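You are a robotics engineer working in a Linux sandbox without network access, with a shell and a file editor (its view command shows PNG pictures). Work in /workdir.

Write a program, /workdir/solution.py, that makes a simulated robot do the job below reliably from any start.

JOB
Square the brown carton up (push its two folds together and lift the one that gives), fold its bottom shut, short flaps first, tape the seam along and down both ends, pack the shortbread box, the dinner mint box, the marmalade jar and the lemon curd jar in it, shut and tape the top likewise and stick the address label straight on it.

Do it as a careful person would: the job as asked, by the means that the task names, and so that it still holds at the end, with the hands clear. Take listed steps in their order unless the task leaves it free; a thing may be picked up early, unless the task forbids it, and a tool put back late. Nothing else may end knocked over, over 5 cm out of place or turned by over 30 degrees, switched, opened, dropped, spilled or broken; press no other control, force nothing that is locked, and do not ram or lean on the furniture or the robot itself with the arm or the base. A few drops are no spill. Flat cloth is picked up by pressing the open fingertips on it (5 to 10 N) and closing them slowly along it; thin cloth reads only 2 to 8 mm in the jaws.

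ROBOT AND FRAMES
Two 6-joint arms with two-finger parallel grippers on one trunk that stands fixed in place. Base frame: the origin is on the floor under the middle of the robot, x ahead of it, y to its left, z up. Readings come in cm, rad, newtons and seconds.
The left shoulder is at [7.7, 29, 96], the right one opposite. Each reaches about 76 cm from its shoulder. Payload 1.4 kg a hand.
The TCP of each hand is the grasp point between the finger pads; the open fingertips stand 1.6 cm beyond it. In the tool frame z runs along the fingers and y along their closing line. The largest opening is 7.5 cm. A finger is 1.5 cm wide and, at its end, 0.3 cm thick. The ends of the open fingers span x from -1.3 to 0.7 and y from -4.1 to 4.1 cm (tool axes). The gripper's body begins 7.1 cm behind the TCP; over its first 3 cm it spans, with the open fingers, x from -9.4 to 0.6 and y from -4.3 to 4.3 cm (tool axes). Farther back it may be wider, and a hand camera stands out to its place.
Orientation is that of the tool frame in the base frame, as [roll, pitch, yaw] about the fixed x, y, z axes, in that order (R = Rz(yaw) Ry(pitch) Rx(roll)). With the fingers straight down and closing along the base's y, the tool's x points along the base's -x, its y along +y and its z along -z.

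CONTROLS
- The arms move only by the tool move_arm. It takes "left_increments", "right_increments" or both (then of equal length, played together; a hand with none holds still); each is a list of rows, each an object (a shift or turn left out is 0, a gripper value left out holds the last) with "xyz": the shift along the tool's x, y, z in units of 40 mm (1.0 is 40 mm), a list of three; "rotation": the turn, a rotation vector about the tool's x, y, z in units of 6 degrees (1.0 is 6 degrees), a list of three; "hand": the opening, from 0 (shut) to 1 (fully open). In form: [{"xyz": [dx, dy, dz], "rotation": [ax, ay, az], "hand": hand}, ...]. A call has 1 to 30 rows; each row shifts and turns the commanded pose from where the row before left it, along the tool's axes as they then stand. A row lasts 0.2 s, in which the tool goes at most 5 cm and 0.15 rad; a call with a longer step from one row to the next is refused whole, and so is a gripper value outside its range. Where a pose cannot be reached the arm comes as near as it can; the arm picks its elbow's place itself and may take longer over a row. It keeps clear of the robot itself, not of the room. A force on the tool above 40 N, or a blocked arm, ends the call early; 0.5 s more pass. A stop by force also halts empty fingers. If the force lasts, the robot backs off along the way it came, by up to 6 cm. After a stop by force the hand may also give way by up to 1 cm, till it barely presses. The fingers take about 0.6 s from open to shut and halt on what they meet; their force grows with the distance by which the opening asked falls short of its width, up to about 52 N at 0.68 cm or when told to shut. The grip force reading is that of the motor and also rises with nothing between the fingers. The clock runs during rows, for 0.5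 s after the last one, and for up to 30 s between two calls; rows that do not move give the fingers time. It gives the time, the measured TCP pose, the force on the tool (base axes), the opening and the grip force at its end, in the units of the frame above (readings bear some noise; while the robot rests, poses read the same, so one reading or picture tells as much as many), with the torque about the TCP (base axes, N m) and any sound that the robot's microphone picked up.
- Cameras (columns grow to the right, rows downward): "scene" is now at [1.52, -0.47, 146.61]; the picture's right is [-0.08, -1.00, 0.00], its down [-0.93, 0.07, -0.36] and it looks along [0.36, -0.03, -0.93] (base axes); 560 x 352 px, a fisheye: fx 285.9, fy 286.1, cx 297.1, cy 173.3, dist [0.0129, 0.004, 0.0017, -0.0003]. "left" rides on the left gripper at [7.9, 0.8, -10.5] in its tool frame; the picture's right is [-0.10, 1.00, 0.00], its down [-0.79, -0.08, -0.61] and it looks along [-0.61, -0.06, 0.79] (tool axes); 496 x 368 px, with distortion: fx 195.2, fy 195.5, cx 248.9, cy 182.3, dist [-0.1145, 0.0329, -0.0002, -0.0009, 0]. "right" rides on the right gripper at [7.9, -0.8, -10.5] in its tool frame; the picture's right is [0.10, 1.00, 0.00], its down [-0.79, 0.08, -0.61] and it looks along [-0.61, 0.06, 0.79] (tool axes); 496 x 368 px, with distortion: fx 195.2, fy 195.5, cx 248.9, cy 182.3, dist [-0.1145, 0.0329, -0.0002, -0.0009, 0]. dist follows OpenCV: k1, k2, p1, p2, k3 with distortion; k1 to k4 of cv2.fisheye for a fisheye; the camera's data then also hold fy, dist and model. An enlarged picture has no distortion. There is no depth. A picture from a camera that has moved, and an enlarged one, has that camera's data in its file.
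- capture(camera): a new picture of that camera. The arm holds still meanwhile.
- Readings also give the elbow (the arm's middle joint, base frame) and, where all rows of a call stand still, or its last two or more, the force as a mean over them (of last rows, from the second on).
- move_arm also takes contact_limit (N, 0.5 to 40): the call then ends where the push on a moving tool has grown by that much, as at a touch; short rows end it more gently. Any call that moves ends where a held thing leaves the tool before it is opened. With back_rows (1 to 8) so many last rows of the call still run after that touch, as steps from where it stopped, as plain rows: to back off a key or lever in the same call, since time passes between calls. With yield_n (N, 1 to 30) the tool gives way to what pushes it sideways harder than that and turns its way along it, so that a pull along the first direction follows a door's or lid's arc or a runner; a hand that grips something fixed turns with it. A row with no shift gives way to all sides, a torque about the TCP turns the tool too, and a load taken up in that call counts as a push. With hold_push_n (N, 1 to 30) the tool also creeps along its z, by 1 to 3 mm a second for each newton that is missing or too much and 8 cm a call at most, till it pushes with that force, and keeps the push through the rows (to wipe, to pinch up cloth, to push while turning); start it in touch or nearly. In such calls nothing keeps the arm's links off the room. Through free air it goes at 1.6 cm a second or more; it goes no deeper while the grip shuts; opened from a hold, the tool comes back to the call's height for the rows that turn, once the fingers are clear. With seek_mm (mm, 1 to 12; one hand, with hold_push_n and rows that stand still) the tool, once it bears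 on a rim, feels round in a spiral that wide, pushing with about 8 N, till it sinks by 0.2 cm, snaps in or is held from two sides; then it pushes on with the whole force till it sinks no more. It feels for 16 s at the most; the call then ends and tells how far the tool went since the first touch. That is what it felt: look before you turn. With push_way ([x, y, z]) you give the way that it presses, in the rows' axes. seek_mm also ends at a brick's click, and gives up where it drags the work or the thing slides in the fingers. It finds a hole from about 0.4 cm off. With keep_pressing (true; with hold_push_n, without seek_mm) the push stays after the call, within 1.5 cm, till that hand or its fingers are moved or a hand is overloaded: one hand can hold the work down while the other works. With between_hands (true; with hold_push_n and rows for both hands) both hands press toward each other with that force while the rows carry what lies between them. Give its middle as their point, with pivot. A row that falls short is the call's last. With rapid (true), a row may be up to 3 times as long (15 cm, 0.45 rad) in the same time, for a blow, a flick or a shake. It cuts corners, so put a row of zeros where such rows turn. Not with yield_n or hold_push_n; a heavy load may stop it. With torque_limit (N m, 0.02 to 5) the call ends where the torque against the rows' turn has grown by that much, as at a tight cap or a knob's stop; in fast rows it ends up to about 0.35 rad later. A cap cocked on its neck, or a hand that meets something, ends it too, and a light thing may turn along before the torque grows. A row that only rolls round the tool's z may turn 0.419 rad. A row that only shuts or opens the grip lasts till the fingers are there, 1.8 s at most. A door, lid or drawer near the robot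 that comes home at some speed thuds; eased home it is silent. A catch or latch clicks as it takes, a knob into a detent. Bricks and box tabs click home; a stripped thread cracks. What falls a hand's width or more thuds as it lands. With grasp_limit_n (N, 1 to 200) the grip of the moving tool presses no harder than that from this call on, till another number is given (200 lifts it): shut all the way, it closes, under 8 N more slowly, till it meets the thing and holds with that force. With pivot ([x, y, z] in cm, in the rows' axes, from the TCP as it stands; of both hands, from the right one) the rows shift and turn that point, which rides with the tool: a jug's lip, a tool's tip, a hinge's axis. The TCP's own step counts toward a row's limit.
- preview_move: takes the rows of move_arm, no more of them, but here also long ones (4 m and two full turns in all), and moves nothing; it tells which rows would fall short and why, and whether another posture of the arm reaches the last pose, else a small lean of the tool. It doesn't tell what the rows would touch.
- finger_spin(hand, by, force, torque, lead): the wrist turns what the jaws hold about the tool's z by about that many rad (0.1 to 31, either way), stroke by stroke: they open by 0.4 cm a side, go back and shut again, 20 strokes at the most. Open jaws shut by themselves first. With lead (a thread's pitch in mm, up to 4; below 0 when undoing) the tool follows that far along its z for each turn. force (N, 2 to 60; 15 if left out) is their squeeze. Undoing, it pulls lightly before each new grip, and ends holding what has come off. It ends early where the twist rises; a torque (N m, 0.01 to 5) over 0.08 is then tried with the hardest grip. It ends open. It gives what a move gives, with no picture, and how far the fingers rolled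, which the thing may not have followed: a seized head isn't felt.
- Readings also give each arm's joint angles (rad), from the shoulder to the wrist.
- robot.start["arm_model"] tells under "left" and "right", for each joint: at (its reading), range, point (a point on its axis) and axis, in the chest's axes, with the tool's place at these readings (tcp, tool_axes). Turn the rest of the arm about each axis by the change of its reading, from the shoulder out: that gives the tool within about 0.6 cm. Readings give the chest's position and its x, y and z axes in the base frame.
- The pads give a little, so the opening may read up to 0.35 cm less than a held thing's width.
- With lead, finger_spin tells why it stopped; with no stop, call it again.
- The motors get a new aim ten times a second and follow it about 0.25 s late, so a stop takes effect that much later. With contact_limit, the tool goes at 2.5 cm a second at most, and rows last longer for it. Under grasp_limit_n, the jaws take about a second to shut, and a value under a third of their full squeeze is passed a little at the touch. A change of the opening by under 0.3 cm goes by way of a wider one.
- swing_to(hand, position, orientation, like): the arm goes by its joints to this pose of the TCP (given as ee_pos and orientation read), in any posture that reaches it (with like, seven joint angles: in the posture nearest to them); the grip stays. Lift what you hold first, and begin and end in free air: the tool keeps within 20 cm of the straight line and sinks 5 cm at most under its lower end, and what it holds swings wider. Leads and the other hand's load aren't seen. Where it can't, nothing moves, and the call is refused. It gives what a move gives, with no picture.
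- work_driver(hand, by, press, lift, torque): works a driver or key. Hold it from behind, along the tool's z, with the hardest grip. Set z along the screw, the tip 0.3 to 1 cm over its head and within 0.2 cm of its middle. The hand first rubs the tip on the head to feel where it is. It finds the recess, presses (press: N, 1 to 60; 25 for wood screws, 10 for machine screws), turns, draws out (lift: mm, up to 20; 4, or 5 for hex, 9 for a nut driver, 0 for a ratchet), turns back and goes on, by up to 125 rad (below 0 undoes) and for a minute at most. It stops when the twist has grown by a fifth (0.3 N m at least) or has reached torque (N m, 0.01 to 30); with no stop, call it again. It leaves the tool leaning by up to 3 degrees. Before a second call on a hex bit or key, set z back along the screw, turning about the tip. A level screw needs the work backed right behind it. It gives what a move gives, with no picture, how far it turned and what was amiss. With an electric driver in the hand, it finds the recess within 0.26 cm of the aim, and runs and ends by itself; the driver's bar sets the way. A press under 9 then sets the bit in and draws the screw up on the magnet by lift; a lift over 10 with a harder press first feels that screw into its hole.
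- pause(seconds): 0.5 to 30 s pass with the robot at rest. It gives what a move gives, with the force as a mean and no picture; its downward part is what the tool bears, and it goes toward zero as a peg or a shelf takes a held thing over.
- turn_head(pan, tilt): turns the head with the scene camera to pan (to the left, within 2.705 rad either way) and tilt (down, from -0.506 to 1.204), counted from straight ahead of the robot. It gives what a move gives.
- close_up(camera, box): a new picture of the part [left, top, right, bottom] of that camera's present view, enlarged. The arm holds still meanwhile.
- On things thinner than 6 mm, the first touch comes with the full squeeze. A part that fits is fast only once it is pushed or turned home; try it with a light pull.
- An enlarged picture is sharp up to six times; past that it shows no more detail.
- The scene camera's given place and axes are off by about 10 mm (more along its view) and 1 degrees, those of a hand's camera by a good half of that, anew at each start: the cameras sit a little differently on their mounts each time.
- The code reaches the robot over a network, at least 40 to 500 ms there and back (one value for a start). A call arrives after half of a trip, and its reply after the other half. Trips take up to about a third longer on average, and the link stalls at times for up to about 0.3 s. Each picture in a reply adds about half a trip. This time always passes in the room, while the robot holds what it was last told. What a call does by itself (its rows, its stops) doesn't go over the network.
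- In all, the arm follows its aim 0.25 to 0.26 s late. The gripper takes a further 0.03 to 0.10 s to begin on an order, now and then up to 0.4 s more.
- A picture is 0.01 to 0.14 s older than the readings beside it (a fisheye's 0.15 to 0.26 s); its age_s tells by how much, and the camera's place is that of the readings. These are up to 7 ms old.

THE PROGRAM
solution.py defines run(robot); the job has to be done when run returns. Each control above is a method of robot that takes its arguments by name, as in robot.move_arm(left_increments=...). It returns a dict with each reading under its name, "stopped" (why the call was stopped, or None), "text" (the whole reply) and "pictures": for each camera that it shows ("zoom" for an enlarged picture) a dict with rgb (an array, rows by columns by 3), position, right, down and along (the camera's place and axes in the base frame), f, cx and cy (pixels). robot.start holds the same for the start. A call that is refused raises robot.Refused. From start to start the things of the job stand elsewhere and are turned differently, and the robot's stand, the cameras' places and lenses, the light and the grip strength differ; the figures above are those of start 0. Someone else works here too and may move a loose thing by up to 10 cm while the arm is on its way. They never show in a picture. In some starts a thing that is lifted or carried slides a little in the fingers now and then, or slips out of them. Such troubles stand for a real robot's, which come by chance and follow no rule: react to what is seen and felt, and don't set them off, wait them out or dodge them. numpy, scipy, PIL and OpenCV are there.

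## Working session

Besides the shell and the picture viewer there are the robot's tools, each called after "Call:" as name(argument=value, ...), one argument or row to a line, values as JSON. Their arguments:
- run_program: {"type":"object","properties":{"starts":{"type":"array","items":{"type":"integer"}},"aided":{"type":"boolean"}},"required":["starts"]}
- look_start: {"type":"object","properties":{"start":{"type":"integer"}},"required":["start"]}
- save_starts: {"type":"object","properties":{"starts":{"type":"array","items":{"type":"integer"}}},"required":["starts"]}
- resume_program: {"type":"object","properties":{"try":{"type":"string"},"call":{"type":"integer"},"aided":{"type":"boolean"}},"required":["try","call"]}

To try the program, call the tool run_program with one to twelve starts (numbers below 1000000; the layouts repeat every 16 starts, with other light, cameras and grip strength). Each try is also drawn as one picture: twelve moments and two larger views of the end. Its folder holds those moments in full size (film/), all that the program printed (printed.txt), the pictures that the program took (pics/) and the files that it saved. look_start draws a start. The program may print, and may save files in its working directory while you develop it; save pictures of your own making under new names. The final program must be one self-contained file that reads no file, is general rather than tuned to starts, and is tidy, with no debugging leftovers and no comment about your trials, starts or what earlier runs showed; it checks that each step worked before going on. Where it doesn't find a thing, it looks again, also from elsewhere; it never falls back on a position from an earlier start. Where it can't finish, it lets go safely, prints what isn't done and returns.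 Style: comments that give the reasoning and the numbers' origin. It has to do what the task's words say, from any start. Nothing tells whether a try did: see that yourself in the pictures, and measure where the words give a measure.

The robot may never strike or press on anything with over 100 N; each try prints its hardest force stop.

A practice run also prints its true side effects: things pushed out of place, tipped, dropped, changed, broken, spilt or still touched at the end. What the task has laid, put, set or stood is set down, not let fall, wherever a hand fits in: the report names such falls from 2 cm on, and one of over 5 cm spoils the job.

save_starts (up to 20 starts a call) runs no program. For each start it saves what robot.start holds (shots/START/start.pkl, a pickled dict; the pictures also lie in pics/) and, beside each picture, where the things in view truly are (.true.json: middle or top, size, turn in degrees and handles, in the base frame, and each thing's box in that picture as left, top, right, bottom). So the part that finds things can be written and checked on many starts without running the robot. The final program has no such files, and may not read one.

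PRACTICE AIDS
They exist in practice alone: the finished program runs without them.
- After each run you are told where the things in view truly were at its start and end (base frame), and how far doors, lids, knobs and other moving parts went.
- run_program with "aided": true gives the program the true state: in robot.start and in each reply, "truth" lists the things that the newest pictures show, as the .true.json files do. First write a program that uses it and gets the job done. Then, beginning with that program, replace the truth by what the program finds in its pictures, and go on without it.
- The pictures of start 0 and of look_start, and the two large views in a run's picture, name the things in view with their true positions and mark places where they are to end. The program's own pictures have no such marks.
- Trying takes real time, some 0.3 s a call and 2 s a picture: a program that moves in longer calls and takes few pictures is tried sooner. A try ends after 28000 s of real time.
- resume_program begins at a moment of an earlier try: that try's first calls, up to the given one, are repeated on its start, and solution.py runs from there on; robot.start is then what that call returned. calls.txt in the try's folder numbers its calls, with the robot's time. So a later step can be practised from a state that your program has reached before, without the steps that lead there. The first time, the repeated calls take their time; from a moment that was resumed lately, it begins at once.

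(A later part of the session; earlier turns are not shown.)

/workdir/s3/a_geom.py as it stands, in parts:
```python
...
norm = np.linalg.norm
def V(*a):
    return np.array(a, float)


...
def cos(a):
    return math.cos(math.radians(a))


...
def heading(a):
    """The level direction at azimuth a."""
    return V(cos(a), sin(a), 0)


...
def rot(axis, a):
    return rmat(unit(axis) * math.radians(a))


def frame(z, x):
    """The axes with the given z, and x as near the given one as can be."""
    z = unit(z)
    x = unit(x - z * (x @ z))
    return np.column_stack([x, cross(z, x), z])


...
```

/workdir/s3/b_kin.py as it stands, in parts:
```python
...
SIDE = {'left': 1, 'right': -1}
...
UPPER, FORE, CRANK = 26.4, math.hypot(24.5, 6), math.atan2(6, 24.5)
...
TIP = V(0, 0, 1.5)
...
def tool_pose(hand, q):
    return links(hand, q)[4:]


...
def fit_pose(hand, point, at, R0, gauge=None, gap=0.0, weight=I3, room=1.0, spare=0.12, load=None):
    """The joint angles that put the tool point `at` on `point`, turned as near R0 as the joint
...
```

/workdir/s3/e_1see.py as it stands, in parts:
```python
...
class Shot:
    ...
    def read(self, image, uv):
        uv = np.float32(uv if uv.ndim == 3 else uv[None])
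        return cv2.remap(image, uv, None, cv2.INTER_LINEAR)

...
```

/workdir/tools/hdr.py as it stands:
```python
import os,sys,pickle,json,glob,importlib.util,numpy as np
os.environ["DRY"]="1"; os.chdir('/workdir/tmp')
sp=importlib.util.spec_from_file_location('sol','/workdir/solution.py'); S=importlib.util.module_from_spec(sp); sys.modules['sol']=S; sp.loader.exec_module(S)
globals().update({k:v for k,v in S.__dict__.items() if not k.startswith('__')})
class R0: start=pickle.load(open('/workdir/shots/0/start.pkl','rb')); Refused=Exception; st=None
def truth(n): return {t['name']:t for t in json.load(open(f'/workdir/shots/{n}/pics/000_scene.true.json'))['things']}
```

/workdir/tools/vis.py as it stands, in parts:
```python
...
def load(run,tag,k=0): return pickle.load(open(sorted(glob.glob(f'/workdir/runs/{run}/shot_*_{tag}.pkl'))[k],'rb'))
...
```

Call:
run_program(
  starts=[3,4,5,6],
  aided=true,
)

```text
start 3: the program ran to its end; ended at 198 s after 163 calls; force stops 0; side effects: none; picture: runs/060_start3/film.png
truly, at the start (base frame, cm): shortbread box middle [39.6, 16.0, 75.8], turned 178.0 degrees; brown carton inside top [39.2, -6.7, 82.8], turned -98.0 degrees; dinner mint box middle [63.6, 9.5, 75.5], turned 110.0 degrees; marmalade jar middle [58.4, 21.0, 77.0], turned 179.0 degrees; lemon curd jar middle [40.1, 25.6, 77.0], turned 11.0 degrees; address label middle [67.1, -29.1, 81.5], turned -84.0 degrees; brown carton front bottom flap middle [34.4, -6.0, 74.2], turned to 0.0 degrees (shut 90.0, open 0.0); brown carton left bottom flap middle [35.3, -2.6, 74.9], turned to 0.0 degrees (shut 90.0, open 0.0); brown carton back bottom flap middle [31.9, -22.8, 75.2], turned to 0.0 degrees (shut 90.0, open 0.0); brown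 carton left wall middle [44.2, -3.9, 74.9], turned to 2.0 degrees (shut 90.0, open 0.0); brown carton back wall middle [41.1, -24.2, 75.2], turned to 178.0 degrees (shut 90.0, open 0.0); brown carton front top flap middle [52.9, -8.8, 74.2], turned to 0.0 degrees (shut 90.0, open 0.0); brown carton left top flap middle [53.1, -5.2, 74.9], turned to 0.0 degrees (shut 90.0, open 0.0); brown carton back top flap middle [50.4, -25.6, 75.2], turned to 0.0 degrees (shut 90.0, open 0.0); microwave timer dial middle [53.0, 41.7, 100.7], turned to 0.0 degrees (shut 0.0, open 300.0); microwave power dial middle [53.0, 41.7, 110.4], turned to 180.0 degrees (shut 0.0, open 180.0)
truly, at the end (base frame, cm): shortbread box middle [39.6, 16.0, 75.8], turned 178.0 degrees; brown carton inside top [37.6, -12.6, 82.8], turned -98.0 degrees; dinner mint box middle [63.6, 9.5, 75.5], turned 110.0 degrees; marmalade jar middle [58.4, 21.0, 77.0], turned 179.0 degrees; lemon curd jar middle [40.1, 25.6, 77.0], turned 11.0 degrees; address label middle [67.1, -29.1, 81.5], turned -84.0 degrees; brown carton right wall middle [39.1, -33.5, 74.5], turned to 2.0 degrees (shut 90.0, open 0.0); brown carton left wall middle [42.5, -9.7, 74.9], turned to 2.0 degrees (shut 90.0, open 0.0); brown carton right bottom flap middle [30.2, -32.3, 74.5], turned to 0.1 degrees (shut 90.0, open 0.0); brown carton left bottom flap middle [33.6, -8.5, 74.9], turned to -0.9 degrees (shut 90.0, open 0.0); brown carton back wall middle [39.6, -30.0, 75.2], turned to 178.0 degrees (shut 90.0, open 0.0); brown carton left top flap middle [51.4, -11.0, 74.9], turned to 0.1 degrees (shut 90.0, open 0.0); brown carton back bottom flap middle [30.3, -28.7, 75.1], turned to 0.2 degrees (shut 90.0, open 0.0); brown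 carton front bottom flap middle [32.7, -11.9, 74.2], turned to 0.9 degrees (shut 90.0, open 0.0); brown carton back top flap middle [48.9, -31.3, 75.2], turned to -0.3 degrees (shut 90.0, open 0.0); brown carton front top flap middle [51.3, -14.5, 74.2], turned to 0.2 degrees (shut 90.0, open 0.0)
truly, parts that move: brown carton front bottom flap turns from 90 (shut) to 0 (open) degrees: 0 at the start, 0 to 1.1 on the way, 0.9 at the end; brown carton left bottom flap turns from 90 (shut) to 0 (open) degrees: 0 at the start, -1.1 to 0 on the way, -0.9 at the end; brown carton back bottom flap turns from 90 (shut) to 0 (open) degrees: 0 at the start, 0 to 0.2 on the way, 0.2 at the end; brown carton left wall turns from 90 (shut) to 0 (open) degrees: 2 at the start, 2 to 2.1 on the way, 2 at the end; brown carton back wall turns from 90 (shut) to 0 (open) degrees: 178 at the start, 177.9 to 178 on the way, 178 at the end; brown carton front top flap turns from 90 (shut) to 0 (open) degrees: 0 at the start, 0 to 0.3 on the way, 0.2 at the end; brown carton left top flap turns from 90 (shut) to 0 (open) degrees: 0 at the start, 0 to 0.1 on the way, 0.1 at the end; brown carton back top flap turns from 90 (shut) to 0 (open) degrees: 0 at the start, -0.7 to 0.1 on the way, -0.3 at the end
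Trying again: the fold did not give
Trying again: the fold did not give
Trying again: the fold did not give
Trying again: the fold did not give
Trying again: the fold did not give
the fold did not give

start 4: the program ran to its end; ended at 229 s after 187 calls; force stops 0; side effects: none; picture: runs/060_start4/film.png
truly, at the start (base frame, cm): brown carton middle [29.4, -4.1, 74.2], turned -89.0 degrees; shortbread box middle [37.1, 20.9, 75.8], turned 102.0 degrees; brown carton inside top [24.9, -4.1, 82.8], turned -89.0 degrees; dinner mint box middle [56.4, -5.9, 75.5], turned 73.0 degrees; marmalade jar middle [45.8, 24.8, 77.0], turned -80.0 degrees; lemon curd jar middle [28.7, 21.1, 77.0], turned -16.0 degrees; address label middle [58.9, -28.2, 81.5], turned -85.0 degrees; microwave timer dial middle [43.0, 41.7, 100.7], turned to 0.0 degrees (shut 0.0, open 300.0); brown carton front bottom flap middle [20.0, -4.1, 74.2], turned to 0.0 degrees (shut 90.0, open 0.0); brown carton left bottom flap middle [20.4, -0.6, 74.9], turned to 0.0 degrees (shut 90.0, open 0.0); brown carton left wall middle [29.4, -0.5, 74.9], turned to 2.0 degrees (shut 90.0, open 0.0); brown carton back wall middle [29.6, -21.0, 75.2], turned to 178.0 degrees (shut 90.0, open 0.0); brown carton back bottom flap middle [20.2, -21.1, 75.2], turned to 0.0 degrees (shut 90.0, open 0.0); brown carton left top flap middle [38.4, -0.5, 74.9], turned to 0.0 degrees (shut 90.0, open 0.0); brown carton front top flap middle [38.8, -4.0, 74.2], turned to 0.0 degrees (shut 90.0, open 0.0); brown carton back top flap middle [38.9, -21.0, 75.2], turned to 0.0 degrees (shut 90.0, open 0.0)
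truly, at the end (base frame, cm): brown carton middle [29.0, -7.9, 74.2], turned -89.0 degrees; shortbread box middle [37.1, 20.9, 75.8], turned 102.0 degrees; brown carton inside top [24.6, -8.0, 82.8], turned -89.0 degrees; dinner mint box middle [47.8, 14.8, 75.5], turned 44.0 degrees; marmalade jar middle [45.8, 24.8, 77.0], turned -80.0 degrees; lemon curd jar middle [28.7, 21.1, 77.0], turned -16.0 degrees; address label middle [58.9, -28.2, 81.5], turned -85.0 degrees; brown carton left wall middle [29.0, -4.4, 74.9], turned to 2.0 degrees (shut 90.0, open 0.0); brown carton right wall middle [29.3, -28.4, 74.5], turned to 2.0 degrees (shut 90.0, open 0.0); brown carton left bottom flap middle [20.0, -4.5, 74.9], turned to -0.2 degrees (shut 90.0, open 0.0); red tape gun middle [36.4, -50.2, 76.9], turned 15.0 degrees; brown carton left top flap middle [38.0, -4.2, 74.9], turned to 0.0 degrees (shut 90.0, open 0.0); brown carton back wall middle [29.3, -24.9, 75.2], turned to 178.0 degrees (shut 90.0, open 0.0); brown carton right bottom flap middle [20.4, -28.5, 74.5], turned to -0.1 degrees (shut 90.0, open 0.0); brown carton back top flap middle [38.7, -24.7, 75.2], turned to 0.1 degrees (shut 90.0, open 0.0); brown carton front top flap middle [38.4, -7.7, 74.2], turned to 0.2 degrees (shut 90.0, open 0.0)
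truly, parts that move: microwave timer dial turns from 0 (shut) to 300 (open) degrees: 0 at the start, 0 to 0 on the way, 0 at the end; brown carton front bottom flap turns from 90 (shut) to 0 (open) degrees: 0 at the start, 0 to 0.3 on the way, 0.3 at the end; brown carton left bottom flap turns from 90 (shut) to 0 (open) degrees: 0 at the start, -0.2 to 0 on the way, -0.2 at the end; brown carton left wall turns from 90 (shut) to 0 (open) degrees: 2 at the start, 2 to 2.2 on the way, 2 at the end; brown carton back wall turns from 90 (shut) to 0 (open) degrees: 178 at the start, 177.9 to 178 on the way, 178 at the end; brown carton back bottom flap turns from 90 (shut) to 0 (open) degrees: 0 at the start, 0 to 2 on the way, 0.4 at the end; brown carton left top flap turns from 90 (shut) to 0 (open) degrees: 0 at the start, 0 to 0 on the way, 0 at the end; brown carton front top flap turns from 90 (shut) to 0 (open) degrees: 0 at the start, 0 to 0.2 on the way, 0.2 at the end
Trying again: the fold did not give
Trying again: the fold did not give
Trying again: the fold did not give
Trying again: the fold did not give
Trying again: the fold did not give
the fold did not give

start 5: the program ran to its end; ended at 221 s after 170 calls; force stops 1, the hardest at 40 N; side effects: none; picture: runs/060_start5/film.png
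truly, at the start (base frame, cm): brown carton middle [40.7, -13.1, 74.2], turned -108.0 degrees; shortbread box middle [57.0, 5.1, 75.8], turned -64.0 degrees; brown carton inside top [36.5, -11.7, 82.8], turned -108.0 degrees; dinner mint box middle [59.6, -24.6, 75.5], turned 108.0 degrees; marmalade jar middle [31.9, 11.4, 77.0], turned 9.0 degrees; lemon curd jar middle [45.8, 7.7, 77.0], turned -3.0 degrees; address label middle [58.1, -38.3, 81.5], turned -103.0 degrees; microwave timer dial middle [48.0, 31.6, 100.7], turned to 0.0 degrees (shut 0.0, open 300.0); microwave power dial middle [48.0, 31.6, 110.4], turned to 180.0 degrees (shut 0.0, open 180.0); microwave door middle [50.8, 54.6, 105.1], turned to 0.0 degrees (shut 0.0, open 100.0); brown carton right bottom flap middle [25.8, -29.7, 74.5], turned to -0.0 degrees (shut 90.0, open 0.0); brown carton right wall middle [34.3, -32.6, 74.5], turned to 2.0 degrees (shut 90.0, open 0.0); brown carton back bottom flap middle [26.5, -26.3, 75.2], turned to 0.0 degrees (shut 90.0, open 0.0); red tape gun middle [44.4, -57.5, 76.9], turned -8.0 degrees; brown carton back wall middle [35.4, -29.2, 75.2], turned to 178.0 degrees (shut 90.0, open 0.0); top sink unit drawer middle [54.6, 54.5, 78.8], slid to 0.0 (shut 0.0, open 47.5)
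truly, at the end (base frame, cm): brown carton middle [32.0, -30.1, 74.3], turned -106.0 degrees; shortbread box middle [57.0, 5.1, 75.8], turned -64.0 degrees; brown carton inside top [27.7, -28.9, 82.9], turned -106.0 degrees; dinner mint box middle [36.5, 21.0, 75.5], turned -162.0 degrees; marmalade jar middle [31.9, 11.4, 77.0], turned 9.0 degrees; lemon curd jar middle [45.8, 7.7, 77.0], turned -3.0 degrees; address label middle [58.1, -38.3, 81.5], turned -103.0 degrees; brown carton back wall middle [27.3, -46.4, 75.1], turned to 178.0 degrees (shut 90.0, open 0.0); brown carton back top flap middle [36.3, -49.1, 75.1], turned to 0.4 degrees (shut 90.0, open 0.0); brown carton back bottom flap middle [18.2, -43.8, 75.1], turned to 0.5 degrees (shut 90.0, open 0.0); brown carton front top flap middle [41.0, -32.7, 74.3], turned to 0.3 degrees (shut 90.0, open 0.0); brown carton front bottom flap middle [23.0, -27.5, 74.3], turned to 0.3 degrees (shut 90.0, open 0.0); brown carton left wall middle [33.0, -26.8, 75.0], turned to 2.0 degrees (shut 90.0, open 0.0); brown carton left top flap middle [41.6, -29.3, 75.0], turned to -0.0 degrees (shut 90.0, open 0.0); brown carton left bottom flap middle [24.3, -24.3, 75.0], turned to -0.0 degrees (shut 90.0, open 0.0); red tape gun middle [44.5, -58.5, 76.9], turned -1.0 degrees
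truly, parts that move: microwave timer dial turns from 0 (shut) to 300 (open) degrees: 0 at the start, 0 to 0 on the way, 0 at the end; microwave power dial turns from 0 (shut) to 180 (open) degrees: 180 at the start, 180 to 180 on the way, 180 at the end; microwave door turns from 0 (shut) to 100 (open) degrees: 0 at the start, 0 to 0 on the way, 0 at the end; brown carton right bottom flap turns from 90 (shut) to 0 (open) degrees: -0 at the start, -0 to 0.1 on the way, 0.1 at the end; brown carton right wall turns from 90 (shut) to 0 (open) degrees: 2 at the start, 2 to 2 on the way, 2 at the end; brown carton back bottom flap turns from 90 (shut) to 0 (open) degrees: 0 at the start, -0.4 to 0.9 on the way, 0.5 at the end; brown carton back wall turns from 90 (shut) to 0 (open) degrees: 178 at the start, 126.6 to 178 on the way, 178 at the end; top sink unit drawer slides from 0 (shut) to 475 (open) mm: 0 at the start, 0 to 0 on the way, 0 at the end
Trying again: stopped in row 6 (left hand): the force on the tool passed its limit at 40 N (the readings are from after the stop); the commanded pose is now the measured one
Trying again: the fingers missed the folds
Trying again: the fingers missed the folds
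Trying again: the fingers missed the folds
Trying again: the fingers missed the folds
the fold did not give

start 6: the program ran to its end; ended at 23 s after 22 calls; force stops 0; side effects: gift curd was dropped, not set down; lemon curd jar was let fall 6 cm into its place; picture: runs/060_start6/film.png
truly, at the start (base frame, cm): brown carton middle [42.5, 0.0, 74.2], turned -90.0 degrees; shortbread box middle [60.8, 22.1, 75.8], turned -116.0 degrees; brown carton inside top [38.0, 0.0, 82.8], turned -90.0 degrees; dinner mint box middle [62.2, 9.3, 75.5], turned -116.0 degrees; marmalade jar middle [32.8, 25.0, 77.0], turned 98.0 degrees; lemon curd jar middle [50.6, 20.5, 77.0], turned 170.0 degrees; address label middle [63.5, -23.5, 81.5], turned -90.0 degrees; brown carton back bottom flap middle [33.1, -17.0, 75.2], turned to 0.0 degrees (shut 90.0, open 0.0); brown carton front bottom flap middle [33.1, 0.0, 74.2], turned to 0.0 degrees (shut 90.0, open 0.0); brown carton back wall middle [42.5, -17.0, 75.2], turned to 178.0 degrees (shut 90.0, open 0.0); brown carton left bottom flap middle [33.5, 3.5, 74.9], turned to 0.0 degrees (shut 90.0, open 0.0); brown carton left wall middle [42.5, 3.5, 74.9], turned to 2.0 degrees (shut 90.0, open 0.0); microwave timer dial middle [53.0, 46.6, 100.7], turned to 0.0 degrees (shut 0.0, open 300.0); brown carton back top flap middle [51.9, -17.0, 75.2], turned to 0.0 degrees (shut 90.0, open 0.0); microwave power dial middle [53.0, 46.6, 110.4], turned to 180.0 degrees (shut 0.0, open 180.0); brown carton front top flap middle [51.9, 0.0, 74.2], turned to 0.0 degrees (shut 90.0, open 0.0)
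truly, at the end (base frame, cm): brown carton middle [42.5, 0.0, 74.2], turned -90.0 degrees; shortbread box middle [60.8, 22.1, 75.8], turned -116.0 degrees; brown carton inside top [38.0, 0.0, 82.8], turned -90.0 degrees; dinner mint box middle [62.2, 9.3, 75.5], turned -116.0 degrees; marmalade jar middle [32.8, 25.0, 77.0], turned 98.0 degrees; lemon curd jar middle [48.8, 26.5, 77.0], turned 167.0 degrees; address label middle [63.5, -23.5, 81.5], turned -90.0 degrees; brown carton left top flap middle [51.5, 3.5, 74.9], turned to 0.0 degrees (shut 90.0, open 0.0); brown carton left wall middle [42.5, 3.5, 74.9], turned to 2.0 degrees (shut 90.0, open 0.0); brown carton front top flap middle [51.9, 0.0, 74.2], turned to 0.0 degrees (shut 90.0, open 0.0); brown carton left bottom flap middle [33.5, 3.5, 74.9], turned to 0.0 degrees (shut 90.0, open 0.0); brown carton front bottom flap middle [33.1, 0.0, 74.2], turned to 0.0 degrees (shut 90.0, open 0.0); microwave timer dial middle [53.0, 46.6, 100.7], turned to 0.0 degrees (shut 0.0, open 300.0); red tape gun middle [46.4, -41.6, 76.9], turned 10.0 degrees; leaflet middle [81.9, 7.5, 87.3], turned -90.0 degrees; brown carton right bottom flap middle [33.5, -20.5, 74.5], turned to -0.0 degrees (shut 90.0, open 0.0)
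truly, parts that move: brown carton back bottom flap turns from 90 (shut) to 0 (open) degrees: 0 at the start, 0 to 0 on the way, 0 at the end; brown carton front bottom flap turns from 90 (shut) to 0 (open) degrees: 0 at the start, 0 to 0 on the way, 0 at the end; brown carton back wall turns from 90 (shut) to 0 (open) degrees: 178 at the start, 178 to 178 on the way, 178 at the end; brown carton left bottom flap turns from 90 (shut) to 0 (open) degrees: 0 at the start, 0 to 0 on the way, 0 at the end; brown carton left wall turns from 90 (shut) to 0 (open) degrees: 2 at the start, 2 to 2 on the way, 2 at the end; microwave timer dial turns from 0 (shut) to 300 (open) degrees: 0 at the start, 0 to 0 on the way, 0 at the end; brown carton back top flap turns from 90 (shut) to 0 (open) degrees: 0 at the start, 0 to 0 on the way, 0 at the end; microwave power dial turns from 0 (shut) to 180 (open) degrees: 180 at the start, 180 to 180 on the way, 180 at the end
Trying again: stopped in row 2 (left hand): the held thing left the tool; the commanded pose is now the measured one
the lemon curd jar could not be set down
```

```bash
cd /workdir; head -50 runs/060_start3/log.txt | cut -c1-170; echo; head -60 runs/053_start3/log.txt | cut -c1-170; echo; cat runs/060_start6/log.txt | cut -c1-200
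```

```text
calibrated [-0.4  0.6  2.4] [-0.6 -0.9 -0.1] [ 59.9 -13.5] 0.88
  see#5 0.90 [ 42.5 -16.   74.3] 82 n0 a1 [0, -1, -2, 2] | err [ 0.2 -0.2 -0.4] 0 a2 [0, -1, 0, 2] res 0.0
== ckpt room call 11 t 2.6
beside 0.44 0 [array([-0.6, -4.3, -9. ]), array([ 0.6,  4.3, -9. ])]
   feel 1 [-0.05, -0.0]
   feel 2 [-0.09, -0.02]
   feel 3 [-0.08, -0.03]
   feel 4 [-0.11, 0.05]
   feel 5 [0.27, 0.42]
   feel 6 [0.67, 0.8]
   1.3 [array([ 3., 12., -1.]), array([ -3., -13.,  -2.])]
   0.9 [array([ 2., 10., -1.]), array([ -2., -10.,  -2.])]
   0.5 [array([0., 5., 1.]), array([-2., -6., -0.])]
   0.0 [array([1., 3., 2.]), array([-2., -2.,  0.])]
   -0.4 [array([-0., -0.,  1.]), array([-1.,  2., -0.])]
   -0.8 [array([ 0., -1.,  1.]), array([-1.,  2., -0.])]
squeeze {'left': array([0., 0., 0.]), 'right': array([0. , 0. , 0.1])} -0.24
(2, 28) [-0.4 -0.9  0.5] [ -5.7 -40.2   0.6] | CNone yNone tNone wall 2 bot 0 nan 0 0 top 0 nan 0 0
(38, 5) [-0.3 -2.2  0.1] [ -5.8 -41.6   9.6] | CNone yNone tNone wall 2 bot 0 nan 0 0 top 0 nan 0 0
apart 41.05
(3, -3) [ 0.2  0.8 -0.1] [ -5.9 -42.2   0.7] | CNone yNone tNone wall 2 bot 0 nan 0 0 top 0 nan 0 0
AGAIN <lambda> the fold did not give
  see#32 0.90 [ 42.5 -17.4  74.3] 82 n0 a0 [0, -2, -2, 2] | err [ 0.2 -0.2 -0.4] 0 a2 [0, -2, 0, 2] res 0.0
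beside 0.44 0 [array([-0.6, -4.3, -9. ]), array([ 0.6,  4.3, -9. ])]
   feel 1 [-0.08, 0.02]
   feel 2 [-0.08, 0.01]
   feel 3 [-0.14, 0.04]
   feel 4 [-0.03, 0.16]
   feel 5 [0.33, 0.54]
   feel 6 [0.74]
   1.3 [array([ 3., 13., -1.]), array([ -3., -15.,  -3.])]
   0.9 [array([ 1., 10., -1.]), array([ -2., -11.,  -2.])]
   0.5 [array([0., 5., 1.]), array([-2., -6.,  0.])]
   0.0 [array([0., 2., 2.]), array([-2., -2., -1.])]
   -0.4 [array([-1., -0.,  1.]), array([-1.,  1., -1.])]
   -0.8 [array([ 1., -1.,  1.]), array([ 0.,  2., -0.])]
squeeze {'left': array([0., 0., 0.]), 'right': array([0., 0., 0.])} -0.24
(2, 28) [-0.4 -0.9  0.5] [ -5.6 -40.1   0.6] | CNone yNone tNone wall 2 bot 0 nan 0 0 top 0 nan 0 0
(38, 5) [-0.3 -2.3  0.1] [ -5.6 -41.7   9.6] | CNone yNone tNone wall 2 bot -0 nan 0 0 top 0 nan 0 0
apart 41.07
(3, -3) [ 0.1  0.4 -0.1] [ -5.9 -42.2   0.6] | CNone yNone tNone wall 2 bot -0 nan 0 0 top 0 nan 0 0
AGAIN <lambda> the fold did not give
  see#59 0.88 [ 42.1 -19.2  74.3] 82 n0 a0 [0, -2, -2, 2] | err [ 0.2 -0.2 -0.4] 0 a2 [0, -2, 0, 0] res 0.0
beside 0.44 0 [array([-0.6, -4.3, -9. ]), array([ 0.7,  4.1, -9.1])]
   feel 1 [-0.04, -0.05]
   feel 2 [-0.05, -0.09]
   feel 3 [-0.06, -0.06]
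   feel 4 [-0.03, 0.06]
   feel 5 [0.33, 0.45]
   feel 6 [0.7, 0.83]

== ckpt room call 3 t 3.8
beside 0.44 0 [array([-0.6, -4.3, -9. ]), array([ 0.6,  4.3, -9. ])]
   feel 1 [0.03, 0.01]
   feel 2 [0.0, -0.03]
   feel 3 [-0.06, 0.03]
   feel 4 [-0.04, 0.03]
   feel 5 [0.33, 0.42]
   feel 6 [0.72, 0.8]
   1.3 [array([ 2., 13., -1.]), array([ -4., -13.,  -5.])]
   0.9 [array([ 1., 11., -1.]), array([ -1., -11.,  -0.])]
   0.5 [array([-1.,  6.,  0.]), array([-2., -6.,  0.])]
   0.0 [array([-0.,  2.,  2.]), array([-2., -2., -0.])]
   -0.4 [array([-0., -0.,  2.]), array([-1.,  2.,  1.])]
   -0.8 [array([-0., -0.,  1.]), array([ 1.,  1., -1.])]
squeeze {'left': array([0., 0., 0.]), 'right': array([0. , 0. , 0.1])} -0.2
(2, 28) [-0.4 -0.9  0.5] [ -5.5 -40.2   0.8] | C[43.8, -7.7, 74.2] y-99.0 t0 wall 2 bot 0 -0 0 0 top 0 nan 0 0
(38, 5) [-0.5 -3.1  0.1] [ -5.9 -40.9   9.7] | C[43.3, -10.7, 74.2] y-99.0 t0 wall 34 bot 0 -0 0 0 top 0 nan 0 0
apart 39.57
(118, 2.5) [ -2.2 -12.2   0.6] [ -4.3 -28.9  12.6] | C[40.7, -23.5, 74.6] y-100.0 t2 wall 135 bot 0 -0 nan 0 top 2 -0 nan -0
(142, 3) [ 0.1  3.3 12.4] [ -3.3 -26.4  11.5] | C[41.6, -20.8, 74.2] y-102.0 t0 wall 135 bot 0 -0 0 nan top nan -0 0 -0
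(75, 0) [ 0.1  3.3 12.4] [ -5.6 -39.8  15.1] | C[41.6, -20.8, 74.2] y-102.0 t0 wall 92 bot -0 -0 nan 0 top 1 -0 nan -0
  see [ 41.6 -20.6  82.9] 78.1 92 off [-0.4 -1.6 -3.9  0.1] res 0.04 4 [0, 0, 0, 0]
== ckpt square call 31 t 41.0
carry [36.  -8.  87.6] 88 0.2 [7.5, 7.5]
clamped [array([ 1.7, 11.9,  0.7]), array([ -2.4, -12.7,  -0.1])] | C[42.2, -21.2, 74.3] y-101.0 t1 wall 90 bot -0 -0 1 0 top 1 -0 nan nan
carried [array([-0.3, 11.9,  1.9]), array([  1.1, -12.8,   1.7])] | C[25.9, -7.7, 87.6] y-82.0 t90 wall 76 bot -0 -0 1 0 top 1 -0 nan nan
  see [34.6 -8.5 87.6] 97.9 76 off [-1.8 -0.1  9.9  0. ] res 0.05 4 [0, 0, 0, 0]
== ckpt stand call 37 t 60.3
short 135 | C[26.0, -9.2, 87.6] y-78.0 t90 wall 88 bot 133 140 -2 -2 top 1 nan 1 1
  see [34.6 -7.8 87.6] 101.5 88 off [-0.1  0.7  3.6  0. ] res 0.04 4 [74, 78, -2, -2]
work 3.0 60
carry [ 40.  -16.   87.6] 124 0.21 [7.5, 7.5]
clamped [array([-2. , 11.9,  1.3]), array([  3.3, -13.2,  -0. ])] | C[27.1, -10.1, 87.6] y-76.0 t90 wall 88 bot 74 78 -2 -2 top 1 nan -0 nan
carried [array([-6.2, 10.5,  1. ]), array([  7.4, -11. ,   0.7])] | C[33.7, -20.8, 87.6] y-54.0 t90 wall 88 bot 74 78 -1 -2 top 1 nan -1 nan
  see [ 40.9 -16.   87.6] 126.8 88 off [0.3 0.3 3.3 0. ] res 0.05 4 [74, 78, -2, -1]
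bar | C[33.7, -20.9, 87.6] y-53.0 t90 wall 88 bot 93 94 -1 -1 top 1 nan -0 nan [ 0.4 -0.  -0.1]
far 40 | C[33.7, -20.9, 87.6] y-53.0 t90 wall 88 bot 93 94 -1 39 top 1 nan 0 nan [-2.2  7.2  6.4]
far 90 | C[34.1, -20.6, 87.6] y-53.0 t90 wall 88 bot 90 90 -1 90 top 1 nan -1 nan [-4.2  5.8  0.8]
  see [ 41.2 -15.9  87.6] 126.6 88 off [ 0.3  0.1 -0.2  0. ] res 0.06 3 [85, 89, 47, -1]
near 40 | C[34.6, -20.5, 87.6] y-54.0 t90 wall 90 bot 87 87 38 44 top nan -0 -1 nan [ 2.  -7.4  6.8]
near 90 | C[34.2, -20.7, 87.6] y-54.0 t90 wall 90 bot 89 89 84 44 top nan -0 nan 0 [ 4.3 -5.8  1.2]
  see [ 41.3 -15.4  87.6] 126.0 89 off [ 0.1  0.5 -0.6  0. ] res 0.02 2 [88, 88, 44, 44]
== ckpt flaps0 call 68 t 132.8
   (gun unseen)
gun gap 2.18
stand 8.66 [ 52.1 -40.7  76.9] 31.0
   gun off by [-0.1 -0.5 -0.3] [-0.  1. -1.]
== ckpt gun call 79 t 151.6
gun gap 2.19
   gun off by [ 0.7  0.3 -0.2] [ 1. -4. -1.]
shut [-2.4 -3.9  0.7] [ 6.2 -0.1 -7.8] -250.63 | C[34.1, -20.5, 87.6] y-54.0 t90 wall 89 bot 90 90 86 90 top 1 nan 1 nan
  see [ 41.2 -15.5  87.6] 126.1 89 off [-0.2 -0.   0.1 -0. ] res 0.04 3 [90, 90, 90, 86]
== ckpt hold0 call 89 t 177.4
roll (-16.5, -5, 110) read [-16.3  -0.1  -5.1] true [-16.   -0.1  -5.1] rot [-0.  1. -0.] C[34.1, -20.5, 87.6] y-54.0 t90 wall 89 bot 90 90 86 90 top 1 nan 1 
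   gun off by [-0.1  0.2 -0.1] [ 0.  0. -0.]
roll (-15, -5, 110) read [-14.9  -0.1  -5. ] true [-14.9  -0.2  -5. ] rot [-0.  0.  1.] C[34.1, -20.5, 87.6] y-54.0 t90 wall 89 bot 90 90 87 90 top 1 nan 1 
   gun off by [-0.1 -0.1 -0. ] [ 0. -0.  1.]
roll (-13.6, -5, 110) read [-13.4  -0.2  -4.9] true [-13.6  -0.2  -4.9] rot [-0. -0. -0.] C[34.1, -20.5, 87.6] y-54.0 t90 wall 89 bot 90 90 87 90 top 1 nan 1 
  heard 98 rip, rip
roll (-13.6, -1.2, 103) read [-13.   -0.   -0.9] true [-13.5   0.2  -0.9] rot [-0. -1. -1.] C[34.0, -20.5, 87.7] y-54.0 t90 wall 89 bot 90 90 87 90 top 0 nan 1 

calibrated [-0.1 -1.   0.2] [0.5 0.5 0.6] [60.4 -8.5] 0.78
  see#5 0.87 [42.7 -8.6 74.4] 90 n0 a1 [0, -2, -1, 1] | err [ 0.2 -0.1 -0.3] 0 a2 [0, -2, 0, 1] res 0.0
== ckpt room call 11 t 2.6
place lemon curd jar left 7.78 [50.6 20.5 77. ] [44.7 27.1 77. ]
  below 0.78 [-0.2  0.1  0.6] 0.0
pinch lemon curd jar left 5.14 [ 0.8 -0.3 -0.1]
STOP 18 stopped in row 2 (left hand): the held thing left the tool; the commanded pose is now the measured one
AGAIN <lambda> stopped in row 2 (left hand): the held thing left the tool; the commanded pose is now the measured one
set 0.0 0.0 | C[42.5, 0.0, 74.2] y-90.0 t0 wall 2 bot 0 nan 0 
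FAILED the lemon curd jar could not be set down
```

```bash
cd /workdir; grep -v "^   feel\|^   -\?[0-9]" runs/060_start5/log.txt | head -30 | cut -c1-190; grep -v "^   feel\|^   -\?[0-9]" runs/060_start4/log.txt | head -12 | cut -c1-190; sed -n 1,3p runs/060_start5/calls.txt | cut -c1-300
```

```text
calibrated [-0.4 -0.2  1.1] [-0.2  0.1  0.1] [ 55.1 -23.4] 0.77
  see#5 0.93 [ 38.1 -21.4  74.4] 72 n0 a1 [3, -1, -3, 5] | err [ 0.1 -0.2 -0.3] 1 a2 [3, 0, 0, 5] res 0.0
== ckpt room call 11 t 1.9
place dinner mint box right 6.09 [ 59.3 -24.7  75.5] [36.3 22.2 75.5]
  below 0.92 [0.4 0.6 0.4] -2.24
pinch dinner mint box right 4.61 [0.3 0.3 0.2]
set 0.66 4.61 | C[40.7, -13.1, 74.2] y-108.0 t0 wall 2 bot 0 nan
beside 0.42 0 [array([-1.1, -4.1, -9.1]), array([ 1.3,  4.2, -9. ])]
squeeze {'left': array([ 0.,  0., -0.]), 'right': array([0. , 0. , 0.4])} -0.24
(2, 28) [-0.4 -1.2  0.4] [-12.3 -38.6   0.6] | C[40.8, -12.7, 74.2] y-108.0 t0 wall 3 bot 0 nan 0 0 top 0 nan 0 0
(38, 5) [-0.5 -3.2  0.1] [-12.6 -39.    9.8] | C[40.2, -15.4, 74.3] y-109.0 t1 wall 35 bot 0 nan 0 0 top 0 nan 0 0
apart 39.23
STOP 41 stopped in row 6 (left hand): the force on the tool passed its limit at 40 N (the readings are from after the 
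AGAIN <lambda> stopped in row 6 (left hand): the force on the tool passed its limit at 40 N (the readings are from after the stop); the commanded pose is now the measured one
  see#44 0.85 [ 36.7 -25.2  75.2] 65 n0 a5 [-1, -2, 0, -2] | err [ 0.2 -0.5 -0.5] 1 a9 [-1, 0, 0, -2] res 0.0
beside 0.44 0 [array([-0.9, -4.5, -8.9]), array([ 1.9,  4. , -9. ])]
squeeze {'left': array([ 0. ,  0. , -0.2]), 'right': array([ 0. ,  0. , -0.2])} -3.8
AGAIN <lambda> the fingers missed the folds
  see#69 0.94 [ 36.  -25.9  74.6] 64 n0 a2 [2, 2, -3, 5] | err [ 0.  -0.3 -0.3] 1 a3 [2, 0, 0, 5] res 0.0
beside 0.44 0 [array([-1.3, -4.3, -8.9]), array([ 1.9,  3.9, -9. ])]
squeeze {'left': array([ 0.,  0., -1.]), 'right': array([ 0. ,  0. , -0.3])} -4.12
AGAIN <lambda> the fingers missed the folds
  see#94 0.95 [ 36.1 -25.8  74.4] 64 n0 a1 [3, 0, -3, 5] | err [ 0.  -0.3 -0.3] 1 a2 [3, 0, 0, 5] res 0.0
beside 0.44 0 [array([-1.3, -4.3, -8.9]), array([ 1.9,  3.9, -9. ])]
squeeze {'left': array([ 0. ,  0. , -0.2]), 'right': array([ 0. ,  0. , -0.3])} -3.08
AGAIN <lambda> the fingers missed the folds
  see#121 0.94 [ 35.9 -26.3  74.4] 65 n0 a0 [3, -1, -3, 4] | err [ 0.1 -0.3 -0.3] 1 a2 [3, -1, 0, 4] res 0.0
beside 0.44 0 [array([-1. , -4.5, -8.9]), array([ 1.8,  4. , -9. ])]
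squeeze {'left': array([ 0. ,  0. , -0.2]), 'right': array([ 0. ,  0. , -0.3])} -3.99
AGAIN <lambda> the fingers missed the folds
calibrated [-0.2 -0.1 -0.6] [0.3 0.7 0.1] [ 50.2 -13.5] 0.87
  see#5 0.91 [ 29.5 -12.7  74.4] 92 n0 a0 [0, 0, 1, 0] | err [-0.  -0.1 -0.3] 1 a2 [0, 0, 0, 0] res 0.0
  thing 9 label 0.62 [ 58.7 -28.2  81.5] [-0.2 -0.   0. ] (-85.0, 0)
== ckpt room call 13 t 2.5
place dinner mint box right 4.59 [56.1 -5.9 75.5] [48.  14.6 75.5]
  below 0.99 [ 0.3 -0.3 -0.2] 0.32
pinch dinner mint box right 4.48 [ 0.2 -0.1 -0.2]
set 0.15 4.48 | C[29.4, -4.1, 74.2] y-89.0 t0 wall 2 bot 0 nan 0
beside 0.44 0 [array([ 0.1, -4.4, -9. ]), array([-0.1,  4.4, -9. ])]
squeeze {'left': array([0. , 0. , 0.3]), 'right': array([ 0.,  0., -0.])} -0.17
(2, 28) [-0.3 -0.7  0.4] [  1.2 -40.6   0.5] | C[29.5, -4.4, 74.3] y-89.0 t0 wall 2 bot 0 nan 0 0 top 0 nan 0 0
(38, 5) [-0.4 -2.1  0.1] [  1.7 -41.9   9.6] | C[29.4, -6.0, 77.0] y-88.0 t13 wall 2 bot -0 nan 0 1 top 0 nan 0 0
1 1.9 s move_arm
2 3.0 s turn_head
3 3.1 s capture
```

View /workdir/runs/060_start5/film.png

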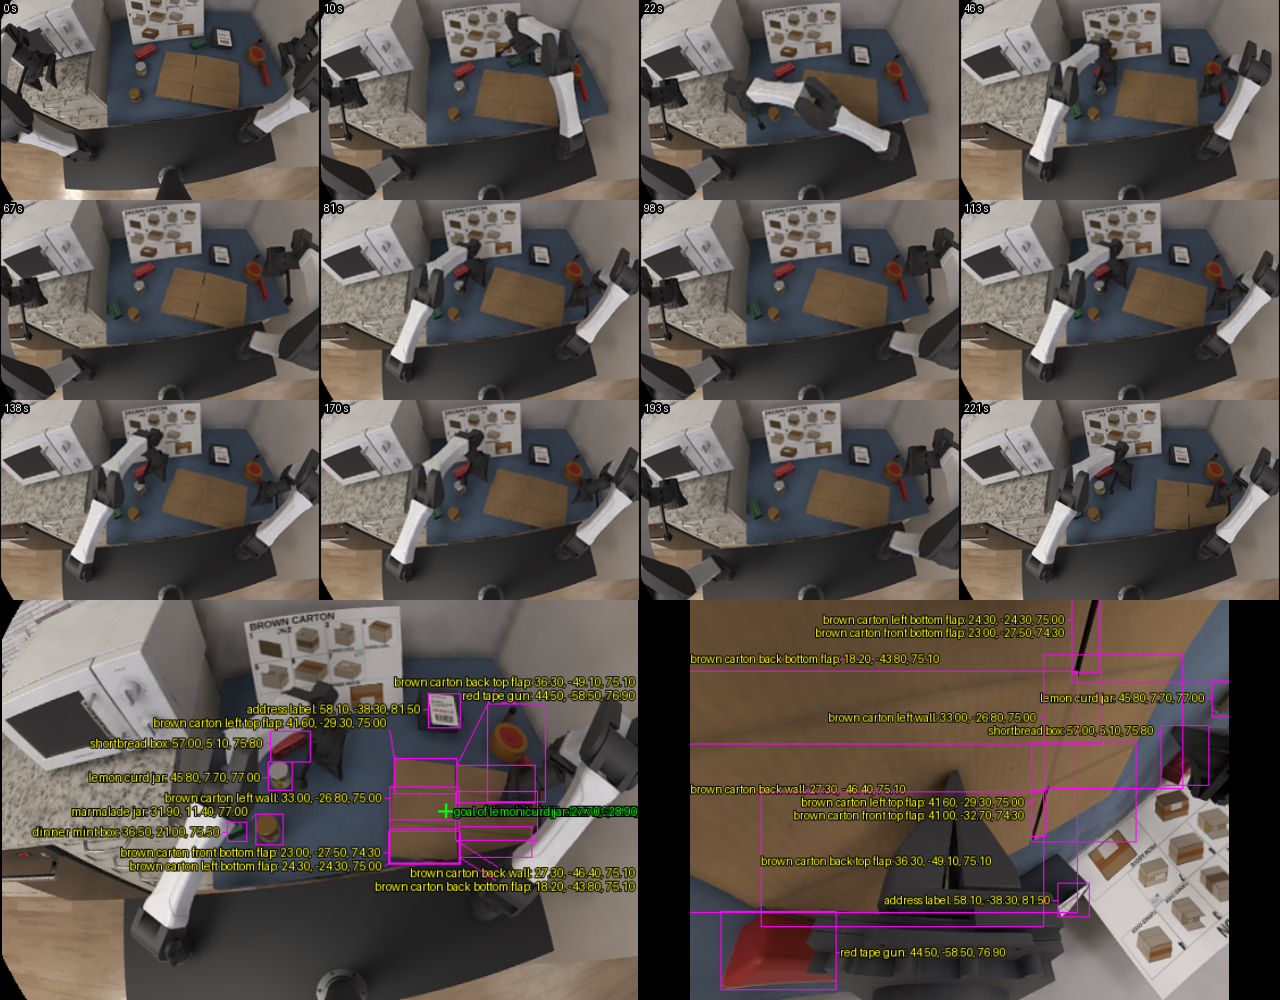

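```bash
cd /workdir; cat > tmp/f1.py <<'E'
exec(open('/workdir/tools/hdr.py').read())
rows=[]
for f in glob.glob('/workdir/runs/0[456]*/shot_*.pkl'):
    rd=pickle.load(open(f,'rb'))[2]
    for h in SIDE:
        if h+'_force' not in rd: continue
        q=np.delete(rd[h+'_joint angles'],2); b=q[2]-CRANK; d=math.sqrt(UPPER**2+FORE**2+2*UPPER*FORE*math.cos(b))
        rows.append((UPPER+FORE-d,norm(rd[h+'_force'])))
r=np.array(rows)
for lo,hi in((0,.5),(.5,1),(1,1.5),(1.5,2),(2,3),(3,5),(5,8),(8,15),(15,40)):
    k=r[(r[:,0]>=lo)&(r[:,0]<hi),1]
    if len(k): print(lo,hi,len(k),np.percentile(k,[50,90,100]))
rd=pickle.load(open(sorted(glob.glob('/workdir/runs/060_start5/shot_*.pkl'))[0],'rb'))[2]
u=heading(72); n=-heading(-18); fold=V(38.1,-21.4,74.35)+u*20.7
for s in (0,5,10,12):
    R=rot(n,26)@frame(-Z,n); q=fit_pose('left',fold-u*s,TIP,R,room=.8)[0]; b=q[2]-CRANK; print(s,np.degrees(b),UPPER+FORE-math.sqrt(UPPER**2+FORE**2+2*UPPER*FORE*math.cos(b)),tool_pose('left',q)[1][:,2]*10)
E
python3 tmp/f1.py
```

```text
0 0.5 1 [5.7 5.7 5.7]
0.5 1 36 [14.5 15.8 16.2]
1 1.5 15 [ 4.  12.6 14.7]
1.5 2 2 [12.4 15.7 16.5]
2 3 53 [10.  17.2 26.7]
3 5 71 [ 9.5 19.3 26.7]
5 8 150 [ 6.5 18.  27.4]
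8 15 255 [ 6.4 16.9 26.8]
15 40 838 [ 2.   6.  29.2]
0 35.44351737388386 2.4484646479258814 [-1.4 -4.2 -9. ]
5 28.120373948307734 1.5457851631248118 [-1.4 -4.2 -9. ]
10 22.138941566694548 0.9599557824290699 [-1.1 -4.3 -8.9]
12 22.138499596707735 0.9599175742026489 [-0.9 -4.5 -8.9]
```

```bash
cd /workdir; awk '/see#69/{p=1} p{print} /see#94/{exit}' runs/060_start5/log.txt | sed 's/array//g' | cut -c1-150
```

```text
  see#69 0.94 [ 36.  -25.9  74.6] 64 n0 a2 [2, 2, -3, 5] | err [ 0.  -0.3 -0.3] 1 a3 [2, 0, 0, 5] res 0.0
beside 0.44 0 [([-1.3, -4.3, -8.9]), ([ 1.9,  3.9, -9. ])]
   feel 1 [0.2, 0.05]
   feel 2 [0.57, 0.03]
   feel 3 [0.06]
   feel 4 [0.41]
   feel 5 [0.77]
   1.3 [([ 5., 12., -2.]), ([-7.,  0., -3.])]
   0.9 [([ 3.,  9., -1.]), ([-4.,  2.,  1.])]
   0.5 [([1., 5., 1.]), ([-3.,  7.,  0.])]
   0.0 [([-1.,  1.,  1.]), ([-0., 11.,  2.])]
   -0.4 [([-2., -2.,  3.]), ([ 1., 15.,  1.])]
   -0.8 [([-3., -6.,  1.]), ([ 3., 18.,  1.])]
   -1.2 [([ -5., -11.,   1.]), ([ 5., 22.,  0.])]
   -1.6 [([ -6., -13.,  -1.]), ([ 7., 26.,  1.])]
squeeze {'left': ([ 0.,  0., -1.]), 'right': ([ 0. ,  0. , -0.3])} -4.12
AGAIN <lambda> the fingers missed the folds
  see#94 0.95 [ 36.1 -25.8  74.4] 64 n0 a1 [3, 0, -3, 5] | err [ 0.  -0.3 -0.3] 1 a2 [3, 0, 0, 5] res 0.0
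```

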